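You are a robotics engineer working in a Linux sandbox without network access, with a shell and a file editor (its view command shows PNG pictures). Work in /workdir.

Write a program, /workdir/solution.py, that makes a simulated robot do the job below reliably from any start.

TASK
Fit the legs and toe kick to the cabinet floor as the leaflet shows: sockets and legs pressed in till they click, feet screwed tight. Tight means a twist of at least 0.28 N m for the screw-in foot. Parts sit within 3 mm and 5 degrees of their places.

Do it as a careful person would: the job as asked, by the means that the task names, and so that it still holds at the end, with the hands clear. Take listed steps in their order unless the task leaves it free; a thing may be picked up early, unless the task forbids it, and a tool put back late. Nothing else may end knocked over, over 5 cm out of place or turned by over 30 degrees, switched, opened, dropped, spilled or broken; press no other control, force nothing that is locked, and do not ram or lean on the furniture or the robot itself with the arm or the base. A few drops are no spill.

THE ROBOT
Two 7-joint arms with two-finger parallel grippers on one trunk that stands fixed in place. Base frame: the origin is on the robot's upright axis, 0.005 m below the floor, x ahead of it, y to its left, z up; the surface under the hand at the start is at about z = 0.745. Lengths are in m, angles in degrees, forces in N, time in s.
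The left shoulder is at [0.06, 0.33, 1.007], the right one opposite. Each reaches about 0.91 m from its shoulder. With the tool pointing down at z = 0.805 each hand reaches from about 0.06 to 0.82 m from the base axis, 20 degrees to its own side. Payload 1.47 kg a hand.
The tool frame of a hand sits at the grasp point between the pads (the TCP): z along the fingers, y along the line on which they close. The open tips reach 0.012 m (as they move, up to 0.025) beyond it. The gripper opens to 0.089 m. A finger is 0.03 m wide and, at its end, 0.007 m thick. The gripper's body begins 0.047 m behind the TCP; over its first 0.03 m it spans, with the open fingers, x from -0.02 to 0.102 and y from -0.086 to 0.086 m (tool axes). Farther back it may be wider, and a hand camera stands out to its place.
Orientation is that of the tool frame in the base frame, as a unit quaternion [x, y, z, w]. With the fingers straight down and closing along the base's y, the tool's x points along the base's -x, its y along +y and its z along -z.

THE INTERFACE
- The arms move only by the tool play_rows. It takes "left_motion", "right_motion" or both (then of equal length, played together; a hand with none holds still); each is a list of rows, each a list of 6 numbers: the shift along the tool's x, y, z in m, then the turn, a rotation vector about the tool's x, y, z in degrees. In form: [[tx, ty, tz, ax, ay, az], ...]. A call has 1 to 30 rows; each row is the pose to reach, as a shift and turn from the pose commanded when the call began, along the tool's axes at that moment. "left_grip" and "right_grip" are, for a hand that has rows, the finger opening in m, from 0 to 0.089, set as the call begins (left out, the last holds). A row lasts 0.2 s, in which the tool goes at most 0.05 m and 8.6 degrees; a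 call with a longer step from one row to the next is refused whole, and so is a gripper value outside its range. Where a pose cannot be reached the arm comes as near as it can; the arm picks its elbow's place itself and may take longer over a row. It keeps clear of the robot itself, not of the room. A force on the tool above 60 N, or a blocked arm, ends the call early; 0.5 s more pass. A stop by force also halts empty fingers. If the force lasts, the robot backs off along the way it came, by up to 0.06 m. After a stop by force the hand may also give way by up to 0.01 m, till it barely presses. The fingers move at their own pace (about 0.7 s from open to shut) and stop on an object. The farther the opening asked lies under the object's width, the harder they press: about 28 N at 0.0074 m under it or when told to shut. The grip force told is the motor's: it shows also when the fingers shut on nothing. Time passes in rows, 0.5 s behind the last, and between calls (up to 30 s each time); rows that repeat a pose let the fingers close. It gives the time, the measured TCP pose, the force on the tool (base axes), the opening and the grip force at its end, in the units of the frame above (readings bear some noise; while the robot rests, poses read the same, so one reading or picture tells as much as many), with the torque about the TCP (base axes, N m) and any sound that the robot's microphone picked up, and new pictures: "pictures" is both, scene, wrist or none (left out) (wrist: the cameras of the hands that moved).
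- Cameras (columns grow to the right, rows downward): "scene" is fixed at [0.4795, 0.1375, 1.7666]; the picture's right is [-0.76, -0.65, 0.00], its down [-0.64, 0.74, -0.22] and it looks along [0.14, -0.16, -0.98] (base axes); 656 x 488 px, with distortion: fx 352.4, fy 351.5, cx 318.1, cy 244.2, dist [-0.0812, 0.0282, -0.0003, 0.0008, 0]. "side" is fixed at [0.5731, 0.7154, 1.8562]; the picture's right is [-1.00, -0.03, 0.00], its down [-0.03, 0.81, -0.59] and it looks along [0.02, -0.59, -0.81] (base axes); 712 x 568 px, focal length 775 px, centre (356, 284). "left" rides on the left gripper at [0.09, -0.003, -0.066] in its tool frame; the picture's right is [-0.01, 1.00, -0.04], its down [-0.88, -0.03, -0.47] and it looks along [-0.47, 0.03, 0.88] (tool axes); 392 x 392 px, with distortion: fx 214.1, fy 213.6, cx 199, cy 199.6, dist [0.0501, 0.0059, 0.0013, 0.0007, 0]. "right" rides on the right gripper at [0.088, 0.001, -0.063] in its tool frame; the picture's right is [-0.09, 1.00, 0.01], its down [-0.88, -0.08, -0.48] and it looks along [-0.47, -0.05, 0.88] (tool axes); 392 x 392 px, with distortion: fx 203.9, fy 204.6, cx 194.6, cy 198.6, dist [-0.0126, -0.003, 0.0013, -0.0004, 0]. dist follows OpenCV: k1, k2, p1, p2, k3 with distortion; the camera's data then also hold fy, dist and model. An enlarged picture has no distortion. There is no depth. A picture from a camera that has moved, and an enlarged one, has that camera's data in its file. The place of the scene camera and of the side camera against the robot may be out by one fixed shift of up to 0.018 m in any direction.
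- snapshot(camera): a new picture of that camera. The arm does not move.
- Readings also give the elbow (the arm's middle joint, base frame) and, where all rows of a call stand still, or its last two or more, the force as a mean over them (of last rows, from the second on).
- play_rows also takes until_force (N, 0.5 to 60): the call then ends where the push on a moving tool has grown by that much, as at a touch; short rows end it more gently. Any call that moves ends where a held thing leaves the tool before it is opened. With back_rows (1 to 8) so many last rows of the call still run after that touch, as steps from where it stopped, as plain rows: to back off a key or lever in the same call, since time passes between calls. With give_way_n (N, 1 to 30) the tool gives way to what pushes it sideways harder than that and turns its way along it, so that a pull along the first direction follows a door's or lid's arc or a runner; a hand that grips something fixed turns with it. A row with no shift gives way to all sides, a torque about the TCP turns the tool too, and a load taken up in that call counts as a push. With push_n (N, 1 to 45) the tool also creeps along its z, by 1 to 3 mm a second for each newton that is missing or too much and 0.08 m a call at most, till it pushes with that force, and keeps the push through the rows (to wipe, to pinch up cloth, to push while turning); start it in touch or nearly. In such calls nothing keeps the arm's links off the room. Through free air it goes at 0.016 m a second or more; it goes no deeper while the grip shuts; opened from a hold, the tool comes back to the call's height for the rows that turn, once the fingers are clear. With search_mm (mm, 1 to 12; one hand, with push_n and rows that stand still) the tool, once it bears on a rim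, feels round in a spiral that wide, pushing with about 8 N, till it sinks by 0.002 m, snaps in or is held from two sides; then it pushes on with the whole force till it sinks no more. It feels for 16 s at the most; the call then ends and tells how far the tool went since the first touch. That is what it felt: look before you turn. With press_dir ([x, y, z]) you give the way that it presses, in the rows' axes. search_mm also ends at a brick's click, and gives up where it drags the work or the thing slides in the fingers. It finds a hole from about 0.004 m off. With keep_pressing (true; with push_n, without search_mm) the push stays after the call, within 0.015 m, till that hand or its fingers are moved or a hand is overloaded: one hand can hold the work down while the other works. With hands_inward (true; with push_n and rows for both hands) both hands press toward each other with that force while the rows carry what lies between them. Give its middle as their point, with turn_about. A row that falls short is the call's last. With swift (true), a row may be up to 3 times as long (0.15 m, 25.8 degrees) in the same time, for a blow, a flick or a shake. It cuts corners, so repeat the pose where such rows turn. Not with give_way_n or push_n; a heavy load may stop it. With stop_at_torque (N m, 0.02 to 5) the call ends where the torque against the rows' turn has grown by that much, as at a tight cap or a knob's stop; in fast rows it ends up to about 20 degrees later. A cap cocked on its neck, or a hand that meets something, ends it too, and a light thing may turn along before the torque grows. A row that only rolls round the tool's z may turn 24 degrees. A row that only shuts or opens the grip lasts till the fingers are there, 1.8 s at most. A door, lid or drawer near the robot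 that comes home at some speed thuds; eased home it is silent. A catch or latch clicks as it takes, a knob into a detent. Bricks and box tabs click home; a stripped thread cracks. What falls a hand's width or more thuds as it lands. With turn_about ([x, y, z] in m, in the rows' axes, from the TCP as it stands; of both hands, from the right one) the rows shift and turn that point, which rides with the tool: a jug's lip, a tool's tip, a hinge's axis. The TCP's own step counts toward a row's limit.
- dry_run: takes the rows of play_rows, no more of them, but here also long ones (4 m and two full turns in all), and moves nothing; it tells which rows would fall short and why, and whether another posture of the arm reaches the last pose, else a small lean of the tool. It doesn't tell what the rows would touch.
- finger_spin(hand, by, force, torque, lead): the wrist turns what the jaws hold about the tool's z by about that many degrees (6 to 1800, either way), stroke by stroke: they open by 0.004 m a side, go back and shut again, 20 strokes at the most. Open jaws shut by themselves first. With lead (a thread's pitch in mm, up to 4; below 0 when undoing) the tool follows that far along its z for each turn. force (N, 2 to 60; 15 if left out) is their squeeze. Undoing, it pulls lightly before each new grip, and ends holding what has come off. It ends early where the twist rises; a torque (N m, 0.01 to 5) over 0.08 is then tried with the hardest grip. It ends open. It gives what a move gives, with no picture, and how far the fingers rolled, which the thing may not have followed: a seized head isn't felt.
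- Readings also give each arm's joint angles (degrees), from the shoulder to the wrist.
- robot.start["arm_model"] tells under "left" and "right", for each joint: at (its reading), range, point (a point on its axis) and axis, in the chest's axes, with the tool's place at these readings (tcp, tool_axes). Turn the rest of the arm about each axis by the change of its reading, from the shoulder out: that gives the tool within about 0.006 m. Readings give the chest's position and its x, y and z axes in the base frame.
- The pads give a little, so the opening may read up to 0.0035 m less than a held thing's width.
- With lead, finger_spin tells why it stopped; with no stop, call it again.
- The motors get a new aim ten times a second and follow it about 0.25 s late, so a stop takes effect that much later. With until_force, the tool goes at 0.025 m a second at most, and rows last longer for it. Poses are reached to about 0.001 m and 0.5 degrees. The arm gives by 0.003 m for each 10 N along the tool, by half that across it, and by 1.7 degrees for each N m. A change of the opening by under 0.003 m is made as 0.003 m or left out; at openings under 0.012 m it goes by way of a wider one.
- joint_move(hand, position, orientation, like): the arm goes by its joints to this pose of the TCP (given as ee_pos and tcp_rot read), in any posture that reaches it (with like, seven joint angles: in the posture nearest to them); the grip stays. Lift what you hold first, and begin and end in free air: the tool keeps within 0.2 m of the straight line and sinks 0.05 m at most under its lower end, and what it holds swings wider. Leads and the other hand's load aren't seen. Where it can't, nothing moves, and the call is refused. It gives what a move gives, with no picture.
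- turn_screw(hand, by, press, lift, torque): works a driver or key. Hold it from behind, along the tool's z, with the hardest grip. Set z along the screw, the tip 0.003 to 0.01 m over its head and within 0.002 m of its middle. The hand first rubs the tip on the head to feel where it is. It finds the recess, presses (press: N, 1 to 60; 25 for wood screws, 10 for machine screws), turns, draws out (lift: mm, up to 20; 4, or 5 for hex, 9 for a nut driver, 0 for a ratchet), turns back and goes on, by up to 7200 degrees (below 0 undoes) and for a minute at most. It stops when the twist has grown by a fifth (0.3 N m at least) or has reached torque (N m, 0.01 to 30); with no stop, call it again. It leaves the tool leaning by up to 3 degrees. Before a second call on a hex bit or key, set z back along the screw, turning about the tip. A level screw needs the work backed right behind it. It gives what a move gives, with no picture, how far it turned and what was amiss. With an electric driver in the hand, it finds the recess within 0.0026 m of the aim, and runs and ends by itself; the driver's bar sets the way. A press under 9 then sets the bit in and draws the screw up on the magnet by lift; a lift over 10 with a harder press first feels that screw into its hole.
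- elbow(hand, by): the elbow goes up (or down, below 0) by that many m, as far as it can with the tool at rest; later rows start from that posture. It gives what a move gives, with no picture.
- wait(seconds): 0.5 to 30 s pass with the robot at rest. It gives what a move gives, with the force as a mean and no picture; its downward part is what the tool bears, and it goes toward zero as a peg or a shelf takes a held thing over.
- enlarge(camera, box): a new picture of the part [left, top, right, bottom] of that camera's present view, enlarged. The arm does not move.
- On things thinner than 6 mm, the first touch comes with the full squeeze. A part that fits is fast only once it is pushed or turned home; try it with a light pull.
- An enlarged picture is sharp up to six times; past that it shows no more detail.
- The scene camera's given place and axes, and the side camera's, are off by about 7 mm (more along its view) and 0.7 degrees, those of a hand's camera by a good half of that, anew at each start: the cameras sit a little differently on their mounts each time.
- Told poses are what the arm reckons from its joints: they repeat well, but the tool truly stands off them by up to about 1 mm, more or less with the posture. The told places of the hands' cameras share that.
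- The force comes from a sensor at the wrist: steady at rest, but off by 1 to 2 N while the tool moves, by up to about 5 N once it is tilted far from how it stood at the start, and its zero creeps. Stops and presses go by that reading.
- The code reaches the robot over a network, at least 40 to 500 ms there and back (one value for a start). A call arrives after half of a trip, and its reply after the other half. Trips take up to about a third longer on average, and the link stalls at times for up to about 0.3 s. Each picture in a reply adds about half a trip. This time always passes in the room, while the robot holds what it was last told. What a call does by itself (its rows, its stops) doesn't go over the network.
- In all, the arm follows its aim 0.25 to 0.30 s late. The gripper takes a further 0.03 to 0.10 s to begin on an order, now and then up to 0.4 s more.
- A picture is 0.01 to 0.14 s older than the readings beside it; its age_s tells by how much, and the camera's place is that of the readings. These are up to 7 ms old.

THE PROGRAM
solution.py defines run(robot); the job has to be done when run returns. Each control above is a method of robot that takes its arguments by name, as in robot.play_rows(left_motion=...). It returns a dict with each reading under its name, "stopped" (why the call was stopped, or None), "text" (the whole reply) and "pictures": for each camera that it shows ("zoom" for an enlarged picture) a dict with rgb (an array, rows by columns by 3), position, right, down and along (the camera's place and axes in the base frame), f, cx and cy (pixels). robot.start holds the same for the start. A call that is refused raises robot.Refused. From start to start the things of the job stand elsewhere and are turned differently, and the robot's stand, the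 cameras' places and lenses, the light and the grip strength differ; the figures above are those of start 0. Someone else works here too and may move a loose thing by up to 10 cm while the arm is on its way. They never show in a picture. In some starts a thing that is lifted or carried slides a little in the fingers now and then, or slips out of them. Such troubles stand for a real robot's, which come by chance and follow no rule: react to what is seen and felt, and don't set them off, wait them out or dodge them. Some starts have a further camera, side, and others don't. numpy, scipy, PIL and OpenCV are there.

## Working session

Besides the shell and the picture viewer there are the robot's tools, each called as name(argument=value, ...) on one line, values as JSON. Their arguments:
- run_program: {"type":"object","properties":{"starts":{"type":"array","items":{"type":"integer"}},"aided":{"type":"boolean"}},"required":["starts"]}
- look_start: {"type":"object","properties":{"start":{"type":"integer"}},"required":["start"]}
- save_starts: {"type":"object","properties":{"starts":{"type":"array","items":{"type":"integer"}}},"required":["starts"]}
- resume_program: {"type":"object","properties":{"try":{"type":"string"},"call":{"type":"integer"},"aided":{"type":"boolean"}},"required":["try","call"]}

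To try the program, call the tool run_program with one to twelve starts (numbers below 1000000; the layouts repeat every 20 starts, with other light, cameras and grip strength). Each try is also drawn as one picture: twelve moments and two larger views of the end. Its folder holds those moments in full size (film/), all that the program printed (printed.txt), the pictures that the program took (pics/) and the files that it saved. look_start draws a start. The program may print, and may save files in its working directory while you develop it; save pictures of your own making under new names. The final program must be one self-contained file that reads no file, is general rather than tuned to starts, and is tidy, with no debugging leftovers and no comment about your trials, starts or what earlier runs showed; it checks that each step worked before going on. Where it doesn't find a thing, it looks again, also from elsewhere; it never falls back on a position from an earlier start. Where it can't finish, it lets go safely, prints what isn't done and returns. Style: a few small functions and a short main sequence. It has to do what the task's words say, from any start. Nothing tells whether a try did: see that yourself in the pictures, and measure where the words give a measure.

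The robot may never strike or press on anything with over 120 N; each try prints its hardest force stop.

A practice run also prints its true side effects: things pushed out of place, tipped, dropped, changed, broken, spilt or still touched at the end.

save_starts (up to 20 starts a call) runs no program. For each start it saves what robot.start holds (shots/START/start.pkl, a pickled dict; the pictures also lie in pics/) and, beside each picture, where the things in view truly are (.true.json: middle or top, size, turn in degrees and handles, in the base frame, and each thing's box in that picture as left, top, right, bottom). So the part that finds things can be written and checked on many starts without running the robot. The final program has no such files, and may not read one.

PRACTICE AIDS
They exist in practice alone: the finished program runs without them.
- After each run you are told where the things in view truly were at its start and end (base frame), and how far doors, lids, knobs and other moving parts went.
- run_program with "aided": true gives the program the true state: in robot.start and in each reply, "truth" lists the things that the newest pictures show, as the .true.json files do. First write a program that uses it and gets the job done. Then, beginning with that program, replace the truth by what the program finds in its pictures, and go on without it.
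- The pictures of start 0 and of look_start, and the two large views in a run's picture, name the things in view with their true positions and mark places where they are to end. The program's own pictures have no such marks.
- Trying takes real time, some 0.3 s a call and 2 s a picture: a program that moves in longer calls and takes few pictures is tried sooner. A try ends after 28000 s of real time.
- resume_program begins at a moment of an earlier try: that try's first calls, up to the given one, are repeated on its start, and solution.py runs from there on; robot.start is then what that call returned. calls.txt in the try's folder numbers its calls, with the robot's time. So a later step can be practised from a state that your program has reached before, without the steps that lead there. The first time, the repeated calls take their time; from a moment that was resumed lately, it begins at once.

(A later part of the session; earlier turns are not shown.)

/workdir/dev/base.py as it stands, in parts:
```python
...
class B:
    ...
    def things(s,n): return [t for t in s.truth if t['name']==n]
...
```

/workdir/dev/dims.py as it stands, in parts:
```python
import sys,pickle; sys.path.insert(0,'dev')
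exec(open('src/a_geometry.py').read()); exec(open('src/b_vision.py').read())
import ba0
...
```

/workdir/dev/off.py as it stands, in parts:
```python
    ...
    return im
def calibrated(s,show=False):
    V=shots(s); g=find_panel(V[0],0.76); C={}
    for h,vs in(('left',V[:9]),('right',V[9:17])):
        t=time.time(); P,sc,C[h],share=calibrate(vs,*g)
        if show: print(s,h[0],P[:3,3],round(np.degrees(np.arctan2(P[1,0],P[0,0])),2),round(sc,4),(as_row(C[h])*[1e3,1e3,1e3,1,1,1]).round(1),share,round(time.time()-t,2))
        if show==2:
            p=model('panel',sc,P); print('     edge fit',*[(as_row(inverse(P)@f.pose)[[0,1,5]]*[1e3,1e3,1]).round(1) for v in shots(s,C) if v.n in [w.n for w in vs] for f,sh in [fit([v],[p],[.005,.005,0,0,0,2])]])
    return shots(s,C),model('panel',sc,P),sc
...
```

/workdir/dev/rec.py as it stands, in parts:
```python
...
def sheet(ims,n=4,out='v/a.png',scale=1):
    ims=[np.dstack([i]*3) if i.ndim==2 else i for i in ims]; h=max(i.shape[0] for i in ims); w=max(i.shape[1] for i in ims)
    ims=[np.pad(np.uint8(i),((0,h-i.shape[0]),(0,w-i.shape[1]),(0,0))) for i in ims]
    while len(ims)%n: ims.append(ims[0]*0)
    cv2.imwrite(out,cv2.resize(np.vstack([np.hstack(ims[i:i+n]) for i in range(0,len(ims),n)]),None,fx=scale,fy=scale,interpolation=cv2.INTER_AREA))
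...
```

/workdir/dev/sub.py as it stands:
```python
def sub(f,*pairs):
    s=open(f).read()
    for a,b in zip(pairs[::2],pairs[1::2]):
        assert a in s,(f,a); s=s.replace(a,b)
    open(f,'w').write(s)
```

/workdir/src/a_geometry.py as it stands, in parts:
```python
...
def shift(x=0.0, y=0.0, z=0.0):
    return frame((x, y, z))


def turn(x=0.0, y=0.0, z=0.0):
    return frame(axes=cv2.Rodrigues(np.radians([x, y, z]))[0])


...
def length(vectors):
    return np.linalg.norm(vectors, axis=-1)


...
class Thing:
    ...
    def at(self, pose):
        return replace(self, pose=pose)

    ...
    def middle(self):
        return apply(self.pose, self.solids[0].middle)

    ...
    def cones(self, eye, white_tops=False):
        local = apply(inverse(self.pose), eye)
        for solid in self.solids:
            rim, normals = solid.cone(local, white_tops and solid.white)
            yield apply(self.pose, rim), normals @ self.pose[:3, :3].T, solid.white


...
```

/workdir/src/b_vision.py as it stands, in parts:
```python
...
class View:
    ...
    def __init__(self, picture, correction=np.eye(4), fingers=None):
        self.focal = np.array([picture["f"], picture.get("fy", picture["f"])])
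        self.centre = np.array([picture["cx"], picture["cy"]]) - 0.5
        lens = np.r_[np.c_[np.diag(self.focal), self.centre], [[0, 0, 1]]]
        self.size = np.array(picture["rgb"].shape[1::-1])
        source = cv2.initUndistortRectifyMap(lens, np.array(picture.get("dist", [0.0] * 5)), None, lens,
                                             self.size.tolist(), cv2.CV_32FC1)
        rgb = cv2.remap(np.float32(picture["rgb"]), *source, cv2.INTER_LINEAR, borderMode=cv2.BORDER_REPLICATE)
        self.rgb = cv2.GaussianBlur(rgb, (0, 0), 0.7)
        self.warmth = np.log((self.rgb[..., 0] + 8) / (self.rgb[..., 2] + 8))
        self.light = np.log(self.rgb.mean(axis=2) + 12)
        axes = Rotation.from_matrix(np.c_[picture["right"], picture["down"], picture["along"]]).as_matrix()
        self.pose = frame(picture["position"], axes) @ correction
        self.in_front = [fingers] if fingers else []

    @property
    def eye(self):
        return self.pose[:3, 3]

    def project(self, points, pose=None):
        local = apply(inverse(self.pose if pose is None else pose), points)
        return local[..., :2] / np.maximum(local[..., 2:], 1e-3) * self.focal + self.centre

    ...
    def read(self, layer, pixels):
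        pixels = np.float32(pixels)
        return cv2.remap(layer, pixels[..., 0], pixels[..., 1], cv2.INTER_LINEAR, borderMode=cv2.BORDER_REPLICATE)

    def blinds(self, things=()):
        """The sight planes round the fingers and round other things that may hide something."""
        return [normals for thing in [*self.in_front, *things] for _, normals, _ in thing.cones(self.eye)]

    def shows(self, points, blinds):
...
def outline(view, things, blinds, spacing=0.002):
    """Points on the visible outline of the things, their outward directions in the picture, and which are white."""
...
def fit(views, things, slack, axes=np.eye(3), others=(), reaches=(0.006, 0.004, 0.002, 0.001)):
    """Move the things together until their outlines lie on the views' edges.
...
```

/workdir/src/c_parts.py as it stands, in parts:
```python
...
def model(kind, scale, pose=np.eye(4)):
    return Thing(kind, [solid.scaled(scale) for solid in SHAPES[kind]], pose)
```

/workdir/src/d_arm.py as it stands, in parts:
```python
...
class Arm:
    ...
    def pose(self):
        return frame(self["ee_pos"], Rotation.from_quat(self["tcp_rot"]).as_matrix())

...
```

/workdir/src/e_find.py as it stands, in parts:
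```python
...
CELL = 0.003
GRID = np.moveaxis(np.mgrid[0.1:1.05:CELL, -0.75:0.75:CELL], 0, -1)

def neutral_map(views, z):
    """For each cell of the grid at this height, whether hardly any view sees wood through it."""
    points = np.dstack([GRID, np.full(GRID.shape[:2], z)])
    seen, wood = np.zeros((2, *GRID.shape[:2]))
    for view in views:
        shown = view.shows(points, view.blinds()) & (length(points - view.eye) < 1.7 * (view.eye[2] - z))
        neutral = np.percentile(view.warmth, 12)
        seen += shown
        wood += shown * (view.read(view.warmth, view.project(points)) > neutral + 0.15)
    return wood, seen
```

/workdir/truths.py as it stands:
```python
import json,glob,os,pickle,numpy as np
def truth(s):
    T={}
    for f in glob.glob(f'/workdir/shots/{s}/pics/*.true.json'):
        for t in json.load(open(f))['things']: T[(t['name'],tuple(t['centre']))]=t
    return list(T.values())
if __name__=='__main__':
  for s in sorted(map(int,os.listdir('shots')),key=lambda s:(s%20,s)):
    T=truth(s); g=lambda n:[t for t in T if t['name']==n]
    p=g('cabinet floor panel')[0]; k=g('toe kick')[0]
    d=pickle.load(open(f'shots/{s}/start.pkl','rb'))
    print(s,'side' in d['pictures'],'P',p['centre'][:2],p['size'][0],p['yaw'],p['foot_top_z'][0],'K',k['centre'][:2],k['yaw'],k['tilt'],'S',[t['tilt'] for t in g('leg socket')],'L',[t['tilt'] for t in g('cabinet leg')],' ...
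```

View /workdir/v/a.png

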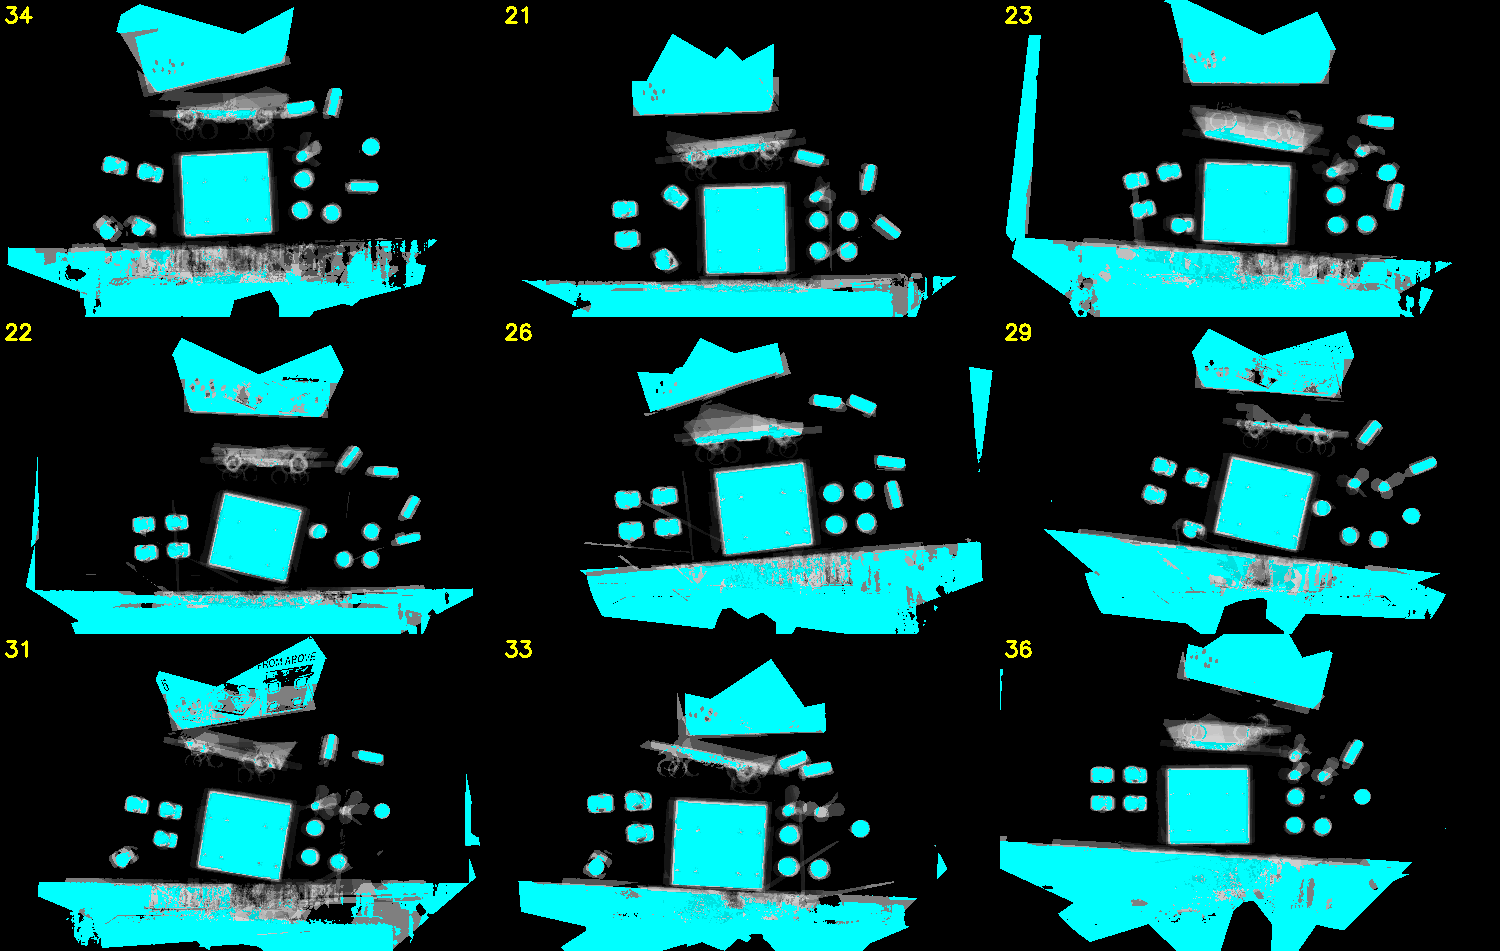

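```bash
cd /workdir && python3 - <<'E'
import sys; sys.path.insert(0,'dev')
from sub import sub
sub('src/b_vision.py','''        self.in_front = [fingers] if fingers else []
''','''        self.fingers = [normals for _, normals, _ in fingers.cones(self.eye)] if fingers else []
''','''[normals for thing in [*self.in_front, *things] for _, normals, _ in thing.cones(self.eye)]''','''self.fingers + [normals for thing in things for _, normals, _ in thing.cones(self.eye)]''',
'''        axes = Rotation''','''        self.neutral = np.clip((np.percentile(self.warmth, 5) + 0.3 - self.warmth) / 0.15, 0, 1)
        self.grey = self.neutral * np.clip((np.percentile(self.light, 90) - 0.15 - self.light) / 0.35, 0, 1)
        axes = Rotation''')
s=open('src/e_find.py').read()
s=s[:s.index('def neutral_map')]+'''def from_above(views, layer, z):
    """What the views show on average at each cell of the grid, taken at this height."""
    points = np.dstack([GRID, np.full(GRID.shape[:2], z)])
    seen, total = np.zeros((2, *GRID.shape[:2]))
    for view in views:
        shown = length(points - view.eye) < 1.7 * (view.eye[2] - z)
        shown[shown] = view.shows(points[shown], view.fingers)
        seen += shown
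        total += shown * view.read(getattr(view, layer), view.project(points))
    return total / np.maximum(seen, 1)


def blobs(chart, least):
    """Where the chart has a blob of about a part's size, the clearest first."""
    contrast = ndimage.gaussian_filter(chart, 0.014 / CELL) - ndimage.gaussian_filter(chart, 0.035 / CELL)
    peaks = (contrast == ndimage.maximum_filter(contrast, 9)) & (contrast > least)
    return GRID[peaks][np.argsort(-contrast[peaks])]


def best_views(views, point, count=4):
    shown = [view for view in views if view.shows(point[None], view.fingers)[0]]
    return sorted(shown, key=lambda view: length((view.eye - point)[:2]))[:count]


def resting(thing, spot, level):
    """The thing moved so that it is centred on the spot and its lowest point is at the level."""
    return thing.at(shift(*(spot - thing.middle[:2]), level - thing.points[:, 2].min()) @ thing.pose)
'''
open('src/e_find.py','w').write(s)
E
cat > dev/t2.py <<'E'
from off import *
RESTS=[('socket',0,range(0,180,30)),('socket',25,range(0,360,30)),('socket',180,range(0,180,30)),('socket',97,range(0,360,30)),('leg',0,[0]),('leg',90,range(0,180,30)),('foot',0,[0]),('foot',54,range(0,360,45)),('foot',180,[0])]
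for s in map(int,sys.argv[1:]):
    V,p,sc=calibrated(s); table=p.pose[2,3]-0.018*sc; t0=time.time()
    T=[t for t in truth(s) if t['name'] in('leg socket','cabinet leg','screw-in foot')]
    S=blobs(from_above(V,'grey',table+0.031*sc),0.17); print('==',s,len(S))
    for spot in S:
        vs=best_views(V,np.r_[spot,table+0.03]); R=[]
        for kind,tilt,yaws in RESTS:
            sl=[.01,.01,.005,0,0,15]
            c=max((fit(vs,[resting(model(kind,sc,turn(z=y)@turn(x=tilt)),spot,table+0.006)],sl,reaches=(.009,.005)) for y in yaws),key=itemgetter(1))
            f,sh=fit(vs,[c[0]],sl,reaches=(.005,.003,.002)); R.append((sh,kind[0]+str(tilt),f))
        R.sort(key=lambda r:-r[0]); t=min(T,key=lambda t:length(t['centre'][:2]-spot)); d=length(t['centre'][:2]-spot)
        n={'leg socket':'s','cabinet leg':'l','screw-in foot':'f'}[t['name']]+str(round(t['tilt'])) if d<0.03 else '-'
        print(n,*[f'{r[1]}:{r[0]:.2f}' for r in R[:2]],'z%.0f'%((R[0][2].points[:,2].min()-table)*1e3),end=' | ')
    print(round(time.time()-t0))
E
(python3 dev/t2.py 34 21 23 22 26 > /tmp/o1 & python3 dev/t2.py 29 31 33 36 20 > /tmp/o2; wait; cat /tmp/o1 /tmp/o2)
```

```text
== 34 42
f0 f0:0.86 f180:0.77 z-0 | f0 f0:0.79 f180:0.75 z6 | f0 f180:0.78 f0:0.78 z30 | f0 f0:0.82 f180:0.80 z5 | s0 s0:0.93 s180:0.81 z13 | s0 s0:0.95 s180:0.78 z12 | s25 s25:0.84 s0:0.50 z-1 | l90 l90:0.72 s25:0.32 z0 | s0 s0:0.79 s180:0.66 z-1 | l90 l90:0.44 f54:0.34 z1 | l90 l90:0.60 s97:0.32 z-1 | l0 l0:0.50 f54:0.34 z-2 | - s97:0.25 f54:0.23 z20 | - s25:0.10 l90:0.07 z1 | - s97:0.44 l0:0.44 z9 | - f54:0.35 s0:0.31 z5 | - s0:0.00 s25:0.00 z6 | - s97:0.35 l90:0.32 z-6 | - f54:0.26 f180:0.25 z0 | - l0:0.20 s25:0.19 z-3 | - s97:0.47 l90:0.46 z13 | - s25:0.28 s0:0.27 z-3 | - s25:0.28 f54:0.27 z7 | - l90:0.19 f54:0.18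 z-16 | - s97:0.26 l0:0.26 z4 | - s25:0.30 s0:0.26 z5 | - l90:0.34 s0:0.32 z-11 | - l0:0.54 l90:0.44 z4 | - l90:0.39 f54:0.19 z12 | - s25:0.19 s97:0.17 z13 | - l90:0.53 s97:0.48 z12 | - l90:0.34 s25:0.33 z-9 | - l90:0.27 s25:0.27 z3 | - s97:0.25 f54:0.17 z7 | - f54:0.08 s0:0.06 z8 | - l90:0.40 s25:0.37 z-11 | - s97:0.27 s0:0.25 z-2 | - l90:0.34 s0:0.28 z-11 | - l90:0.33 s0:0.29 z-12 | - s0:0.00 s25:0.00 z6 | - s0:0.30 s25:0.29 z-8 | - f54:0.18 f0:0.18 z8 | 23
== 21 31
s0 s0:0.78 s180:0.67 z10 | s0 s0:0.91 s180:0.69 z11 | f0 f0:0.81 f180:0.75 z5 | s0 s0:0.92 s180:0.76 z11 | f0 f0:0.75 f54:0.72 z5 | s12 s25:0.48 s0:0.47 z-2 | f0 f0:0.75 f180:0.72 z5 | f0 f54:0.84 f0:0.82 z8 | l90 l90:0.82 f54:0.40 z0 | l90 l90:0.76 s180:0.41 z-2 | l90 s25:0.45 l90:0.40 z0 | l0 l0:0.51 f54:0.31 z3 | - l90:0.43 s97:0.38 z2 | - l90:0.28 s25:0.22 z7 | - l90:0.29 s97:0.29 z-4 | - l90:0.43 s97:0.27 z-3 | - l90:0.48 s97:0.30 z-5 | - l90:0.40 s25:0.29 z-5 | - l0:0.33 s97:0.26 z12 | - l90:0.32 s97:0.30 z26 | - s25:0.36 l90:0.31 z-5 | - l90:0.40 s97:0.34 z-11 | - l90:0.35 s25:0.29 z-11 | - s180:0.04 l90:0.04 z5 | - l90:0.23 s0:0.18 z-1 | - s25:0.29 s97:0.29 z3 | - l90:0.27 f54:0.24 z10 | - l90:0.39 s0:0.26 z7 | - l90:0.35 s0:0.28 z-11 | - l90:0.37 s0:0.33 z-11 | - l90:0.42 s97:0.34 z-11 | 17
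== 23 37
f0 f0:0.85 f180:0.80 z5 | s0 s0:0.94 s180:0.82 z9 | f0 f0:0.79 f180:0.75 z6 | f0 f0:0.87 f180:0.83 z5 | f0 f0:0.78 f180:0.70 z-0 | s0 s0:0.86 s180:0.81 z-4 | s0 s0:0.91 s180:0.79 z11 | s0 s0:0.92 s180:0.79 z10 | l90 l90:0.68 s180:0.35 z0 | l0 l0:0.41 s180:0.31 z-3 | l0 l0:0.63 f54:0.36 z15 | l90 l90:0.74 s180:0.36 z0 | - l90:0.48 s0:0.46 z9 | - l90:0.33 s97:0.33 z1 | - l90:0.42 s0:0.33 z25 | - l90:0.41 s0:0.31 z-0 | - l90:0.06 s97:0.03 z1 | - l90:0.23 f54:0.21 z30 | - s180:0.39 l90:0.37 z12 | - l90:0.32 s97:0.30 z-6 | - l90:0.32 f54:0.20 z-6 | - s0:0.31 s180:0.28 z13 | - l90:0.35 s97:0.34 z9 | - l90:0.33 s25:0.30 z-7 | - f54:0.26 s25:0.24 z4 | - s25:0.29 s97:0.29 z1 | - l90:0.64 s0:0.54 z8 | - l90:0.20 s97:0.15 z-8 | - l90:0.31 s25:0.25 z-10 | - l90:0.45 s25:0.28 z9 | - l90:0.34 s97:0.25 z-12 | - l90:0.14 f54:0.10 z2 | - l90:0.25 s0:0.21 z-14 | - s25:0.30 s97:0.30 z-4 | - s25:0.14 l90:0.14 z-4 | - s25:0.16 f54:0.15 z1 | - l90:0.36 s0:0.28 z-9 | 19
== 22 38
f0 f0:0.82 f180:0.79 z4 | f54 f54:0.75 f0:0.53 z-2 | f0 f0:0.81 f180:0.76 z4 | s0 s0:0.89 s180:0.65 z11 | f0 f180:0.76 f0:0.72 z25 | s0 s0:0.90 s180:0.78 z11 | s0 s0:0.86 s180:0.74 z10 | s0 s0:0.86 s180:0.80 z10 | l90 l90:0.79 s97:0.46 z-1 | - s25:0.42 l90:0.41 z9 | - s25:0.42 l90:0.40 z9 | l90 l90:0.81 l0:0.43 z-0 | l90 l90:0.81 s97:0.35 z-1 | l90 l90:0.66 s97:0.40 z-1 | - s97:0.35 l90:0.27 z6 | - s97:0.30 l90:0.26 z25 | - s97:0.24 l0:0.24 z9 | - s25:0.27 f54:0.26 z-0 | - l90:0.37 f54:0.30 z19 | - l90:0.34 s25:0.29 z4 | - l90:0.47 l0:0.46 z-6 | - s97:0.27 l90:0.26 z2 | - l90:0.46 s0:0.42 z8 | - l90:0.30 s25:0.23 z5 | - l90:0.41 s97:0.27 z9 | - l90:0.49 s0:0.35 z-9 | - s180:0.30 l0:0.29 z21 | - s25:0.33 s0:0.31 z-2 | - s25:0.39 s0:0.35 z-6 | - l0:0.33 s25:0.25 z-9 | - l90:0.68 s97:0.40 z33 | - f54:0.30 l90:0.27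 z6 | - s180:0.36 s0:0.34 z-12 | - l90:0.45 s0:0.36 z1 | - l90:0.28 s97:0.22 z6 | - l90:0.40 f54:0.26 z-5 | - l90:0.38 s0:0.34 z-1 | - l90:0.42 s0:0.42 z-9 | 19
== 26 42
f0 f180:0.80 f0:0.80 z29 | f0 f0:0.87 f180:0.85 z6 | f0 f0:0.80 f180:0.79 z6 | f0 f0:0.82 f180:0.80 z5 | s0 s0:0.90 s180:0.64 z12 | s0 s0:0.94 s180:0.74 z12 | s0 s0:0.96 s180:0.80 z12 | s0 s0:0.96 s180:0.77 z12 | - s25:0.47 s97:0.44 z9 | - s0:0.55 s25:0.53 z9 | l90 l90:0.75 f54:0.35 z0 | l90 l90:0.78 s97:0.40 z-0 | l90 l90:0.78 l0:0.39 z0 | l90 l90:0.67 f54:0.31 z1 | - s97:0.32 l0:0.30 z7 | - l0:0.35 f54:0.31 z-11 | - s0:0.03 s25:0.03 z6 | - s0:0.35 f54:0.33 z21 | - s0:0.32 f54:0.29 z-7 | - l90:0.37 s97:0.34 z11 | - f54:0.35 l90:0.32 z23 | - l90:0.46 s180:0.40 z6 | - f180:0.23 l0:0.17 z-7 | - l0:0.36 f54:0.28 z18 | - f0:0.28 f54:0.26 z9 | - l90:0.13 s180:0.08 z7 | - s25:0.05 s97:0.02 z5 | - l90:0.35 s25:0.26 z-14 | - l90:0.30 s0:0.18 z16 | - s0:0.31 s25:0.30 z9 | - s97:0.26 s0:0.25 z5 | - s0:0.00 s25:0.00 z6 | - s25:0.33 s97:0.31 z6 | - l90:0.37 s25:0.29 z-11 | - l90:0.34 s0:0.28 z-12 | - l90:0.34 s97:0.28 z-15 | - l90:0.46 s25:0.34 z-11 | - s180:0.20 s97:0.18 z8 | - l90:0.35 s0:0.28 z-13 | - l90:0.38 s97:0.25 z-14 | - s97:0.29 s0:0.28 z-2 | - l90:0.33 s0:0.26 z-15 | 21
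== 29 41
f0 f0:0.87 f180:0.75 z-1 | f0 f0:0.78 f180:0.74 z4 | f0 f0:0.83 f180:0.80 z5 | f54 f54:0.84 f180:0.65 z-3 | s0 s0:0.94 s180:0.78 z11 | s0 s0:0.96 s180:0.82 z10 | s0 s0:0.93 s180:0.85 z11 | s25 s25:0.79 s0:0.50 z-1 | l90 l90:0.74 s97:0.32 z-1 | l90 l90:0.72 f54:0.35 z-0 | l0 l0:0.52 f54:0.31 z-5 | l0 l0:0.54 f54:0.32 z-7 | - l0:0.23 f54:0.22 z23 | - l0:0.36 s97:0.36 z-3 | - l90:0.21 s0:0.06 z2 | - f54:0.19 s97:0.19 z-6 | - l90:0.44 l0:0.43 z7 | - l90:0.23 s180:0.22 z8 | - l90:0.39 s25:0.39 z-10 | - l90:0.29 l0:0.27 z10 | - f54:0.09 l0:0.02 z6 | - l90:0.37 s25:0.26 z0 | - s25:0.08 s0:0.07 z5 | - s25:0.45 l90:0.44 z11 | - f180:0.28 f54:0.26 z16 | - l90:0.33 s97:0.16 z14 | - l90:0.40 s180:0.33 z7 | - s25:0.28 s180:0.26 z19 | - l90:0.36 s97:0.26 z-18 | - l90:0.30 s25:0.19 z16 | - l90:0.53 s25:0.24 z-20 | - s0:0.26 s25:0.24 z-8 | - l90:0.57 s0:0.29 z-17 | - l0:0.28 s25:0.20 z8 | - l90:0.35 l0:0.26 z-12 | - l90:0.32 s97:0.24 z-10 | - l90:0.40 s0:0.31 z-11 | - l90:0.32 s25:0.32 z-12 | - l90:0.29 s97:0.24 z-10 | - s97:0.25 l90:0.22 z-4 | - l90:0.36 s0:0.30 z-12 | 22
== 31 42
s0 s0:0.92 s180:0.79 z13 | f0 f0:0.86 f180:0.78 z-1 | f0 f0:0.71 f180:0.68 z6 | s0 s0:0.84 s180:0.82 z13 | f0 f0:0.69 f54:0.69 z4 | s0 s0:0.81 s180:0.66 z0 | s0 s0:0.90 s180:0.81 z13 | f0 f0:0.81 f180:0.76 z4 | - l90:0.43 s97:0.36 z-2 | l90 l90:0.79 s97:0.34 z-0 | l90 l90:0.73 s25:0.36 z-0 | - l90:0.42 s97:0.41 z10 | l0 l0:0.60 f54:0.30 z16 | - s25:0.22 f54:0.19 z16 | - l90:0.38 l0:0.31 z9 | - f54:0.31 s97:0.25 z11 | - s0:0.35 l90:0.32 z5 | - s0:0.29 l90:0.29 z-4 | - l90:0.50 f54:0.28 z-1 | - l90:0.32 s25:0.24 z-8 | - l90:0.33 s97:0.29 z12 | l0 l0:0.57 s97:0.30 z-3 | - s97:0.33 l90:0.32 z-1 | - s97:0.01 s0:0.00 z8 | - l90:0.42 s0:0.35 z0 | - s97:0.42 l90:0.34 z11 | - f54:0.28 l90:0.27 z3 | - l90:0.93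 f54:0.17 z8 | - s180:0.19 f54:0.18 z5 | - l90:0.37 s25:0.27 z-10 | - l90:0.34 s25:0.24 z-13 | - s0:0.23 l0:0.22 z-2 | - f54:0.24 s97:0.21 z7 | - l90:0.33 s0:0.28 z-12 | - l90:0.21 s180:0.20 z5 | - l90:0.32 s97:0.30 z-12 | - l90:0.31 s0:0.26 z-12 | - l90:0.26 s0:0.26 z1 | - l90:0.33 s25:0.26 z12 | - l90:0.32 s0:0.26 z-13 | - s25:0.27 s97:0.25 z1 | - s0:0.28 s97:0.28 z-10 | 23
== 33 33
f0 f0:0.88 f180:0.81 z-2 | f0 f0:0.79 f180:0.72 z5 | f0 f0:0.73 f180:0.73 z5 | f0 f0:0.76 f180:0.75 z5 | s0 s0:0.98 s180:0.85 z13 | s0 s0:0.95 s180:0.79 z13 | s0 s0:0.90 s25:0.50 z13 | s0 s0:0.86 s180:0.64 z-0 | - l90:0.96 s97:0.40 z12 | - l90:0.36 f54:0.31 z24 | l0 l0:0.49 f54:0.33 z3 | l0 l0:0.54 l90:0.26 z-5 | - l90:0.43 f0:0.43 z14 | l90 l90:0.66 f54:0.33 z-0 | l90 l90:0.39 l0:0.29 z-0 | - l90:0.39 s180:0.39 z12 | - s25:0.32 s97:0.28 z-5 | - l90:0.48 s97:0.34 z-0 | - l90:0.34 s97:0.33 z0 | - l0:0.27 s0:0.26 z9 | - l90:0.18 s25:0.17 z24 | - l90:0.48 s180:0.38 z6 | - s0:0.00 s25:0.00 z6 | - s25:0.29 s180:0.29 z-1 | - s97:0.20 f54:0.19 z8 | - l90:0.40 s25:0.31 z-21 | - l90:0.36 s25:0.32 z-8 | - l90:0.28 s25:0.20 z13 | - l90:0.31 s180:0.22 z-14 | - l90:0.34 s180:0.27 z-13 | - s25:0.26 s97:0.22 z18 | - l90:0.31 s25:0.29 z-9 | - l90:0.35 s0:0.31 z-16 | 18
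== 36 46
f0 f0:0.85 f180:0.77 z-1 | f0 f0:0.83 f180:0.82 z5 | f0 f0:0.77 f180:0.77 z5 | s0 s0:0.89 s180:0.74 z10 | f0 f0:0.78 f180:0.78 z5 | s0 s0:0.94 s180:0.79 z10 | s0 s0:0.88 s180:0.80 z11 | s0 s0:0.94 s180:0.87 z10 | l90 l90:0.78 s97:0.37 z-0 | - l90:0.40 s97:0.39 z-8 | - f54:0.50 s97:0.48 z1 | l0 l0:0.51 f54:0.33 z-3 | l0 l0:0.54 s25:0.35 z4 | l0 l0:0.45 f54:0.32 z-3 | - f54:0.33 l90:0.33 z-0 | - l90:0.43 s180:0.36 z11 | - f54:0.26 s25:0.25 z13 | - s97:0.35 l90:0.34 z5 | - l90:0.31 s25:0.10 z3 | - s25:0.28 l90:0.26 z8 | - s25:0.29 l90:0.27 z22 | - l90:0.34 s0:0.30 z-2 | - l90:0.19 s180:0.18 z8 | - s25:0.26 l90:0.26 z19 | - f54:0.32 s97:0.29 z-1 | - l90:0.16 s25:0.08 z-0 | - l90:0.30 s25:0.26 z2 | - s0:0.00 s25:0.00 z6 | - f54:0.26 l90:0.20 z5 | - f54:0.35 f0:0.32 z12 | - l90:0.53 s97:0.44 z13 | - s97:0.27 s180:0.22 z0 | - l90:0.34 s0:0.29 z-11 | - s97:0.20 l90:0.18 z-6 | - l90:0.39 s0:0.33 z-17 | - l90:0.33 s97:0.24 z-14 | - s0:0.00 s25:0.00 z6 | - l90:0.34 s0:0.26 z-11 | - l90:0.34 f54:0.24 z29 | - l90:0.26 s97:0.25 z7 | - l90:0.22 f54:0.20 z10 | - l90:0.35 s0:0.31 z-14 | - l90:0.35 s0:0.28 z-14 | - l90:0.37 s0:0.30 z-16 | - l90:0.42 s0:0.33 z-12 | - l90:0.36 s25:0.28 z-9 | 22
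== 20 46
f0 f0:0.89 f180:0.80 z-0 | f0 f180:0.71 f0:0.71 z28 | f0 f0:0.76 f180:0.67 z5 | f0 f0:0.78 f180:0.76 z6 | s0 s0:0.92 s180:0.77 z12 | s0 s0:0.92 s180:0.75 z13 | s0 s0:0.92 s180:0.90 z13 | s0 s0:0.95 s180:0.90 z13 | - s25:0.47 l90:0.39 z-1 | - l90:0.39 s0:0.36 z10 | l90 l90:0.67 f54:0.44 z-1 | - s97:0.33 s0:0.29 z1 | - s25:0.02 s97:0.01 z7 | l0 l0:0.50 f54:0.32 z-7 | l0 l0:0.55 f54:0.29 z-6 | - s180:0.46 s0:0.42 z15 | l0 l0:0.49 f54:0.28 z-2 | - l0:0.19 f180:0.17 z10 | - f0:0.49 f54:0.45 z8 | - l90:0.70 s25:0.48 z-24 | - l90:0.71 s25:0.66 z6 | - s0:0.29 s25:0.28 z-6 | - l0:0.25 s0:0.22 z-1 | - l90:0.34 s0:0.26 z12 | - l90:0.39 s25:0.25 z11 | - l90:0.68 f0:0.56 z-19 | - l90:0.11 s0:0.00 z6 | - s25:0.19 f54:0.18 z-1 | - f0:0.43 f180:0.42 z1 | - s25:0.34 l90:0.31 z7 | - s25:0.31 f180:0.27 z-5 | - s97:0.34 f54:0.23 z2 | - s25:0.24 s0:0.22 z2 | - l90:0.66 s97:0.42 z-12 | - s0:0.00 s25:0.00 z6 | - s97:0.02 s180:0.02 z8 | - l90:0.63 s25:0.34 z-11 | - l90:0.33 s25:0.26 z-8 | - s97:0.39 f54:0.36 z6 | - f0:0.32 l0:0.28 z6 | - l90:0.36 s97:0.30 z-11 | - l90:0.34 s97:0.31 z-8 | - l90:0.37 s0:0.29 z-12 | - l90:0.35 s25:0.29 z-10 | - l90:0.31 s180:0.25 z-4 | - l90:0.37 s25:0.30 z-15 | 20
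```

```bash
cd /workdir && cat >> dev/off.py <<'E'
E
python3 - <<'E'
import sys; sys.path.insert(0,'/workdir/dev')
from sub import sub
sub('/workdir/dev/off.py','def calibrated(','''def crop(v,things,others=(),r=0.07,size=260,at=None):
    first=things[0][0] if isinstance(things[0],list) else things[0]; m=first.middle if at is None else at
    c=v.project(m); R=r*v.focal[0]/((m-v.eye)@v.pose[:3,2]); k=size/2/R
    im=cv2.warpAffine(np.clip(255*(v.rgb[...,::-1]/255)**0.6,0,255).astype(np.uint8),np.array([[k,0,size/2-k*c[0]],[0,k,size/2-k*c[1]]]),(size,size))
    for t in things:
        p,o,w=outline(v,t if isinstance(t,list) else [t],v.blinds(others))
        for u in v.project(p): cv2.circle(im,tuple(np.int32(((u-c)*k+size/2)*8)),5,(0,255,0),-1,cv2.LINE_AA,3)
    return im
def calibrated(''')
E
cat > dev/t3.py <<'E'
from off import *
ims=[]
for s in(20,29):
    V,p,sc=calibrated(s); table=p.pose[2,3]-0.018*sc
    for n,k in(('cabinet leg','leg'),('screw-in foot','foot')):
        t=[t for t in truth(s) if t['name']==n and t['tilt']<5][0]; print(t['size'],sc)
        vs=best_views(V,np.array(t['centre']),5); m=resting(model(k,sc),np.array(t['centre'][:2]),table+0.005)
        ims+=[crop(v,[m]) for v in vs]
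sheet(ims,5)
E
python3 dev/t3.py
```

```text
[0.035, 0.035, 0.08] 1.02381330874025
[0.055, 0.055, 0.039] 1.02381330874025
[0.034, 0.034, 0.077] 0.9854936229562357
[0.053, 0.053, 0.038] 0.9854936229562357
```

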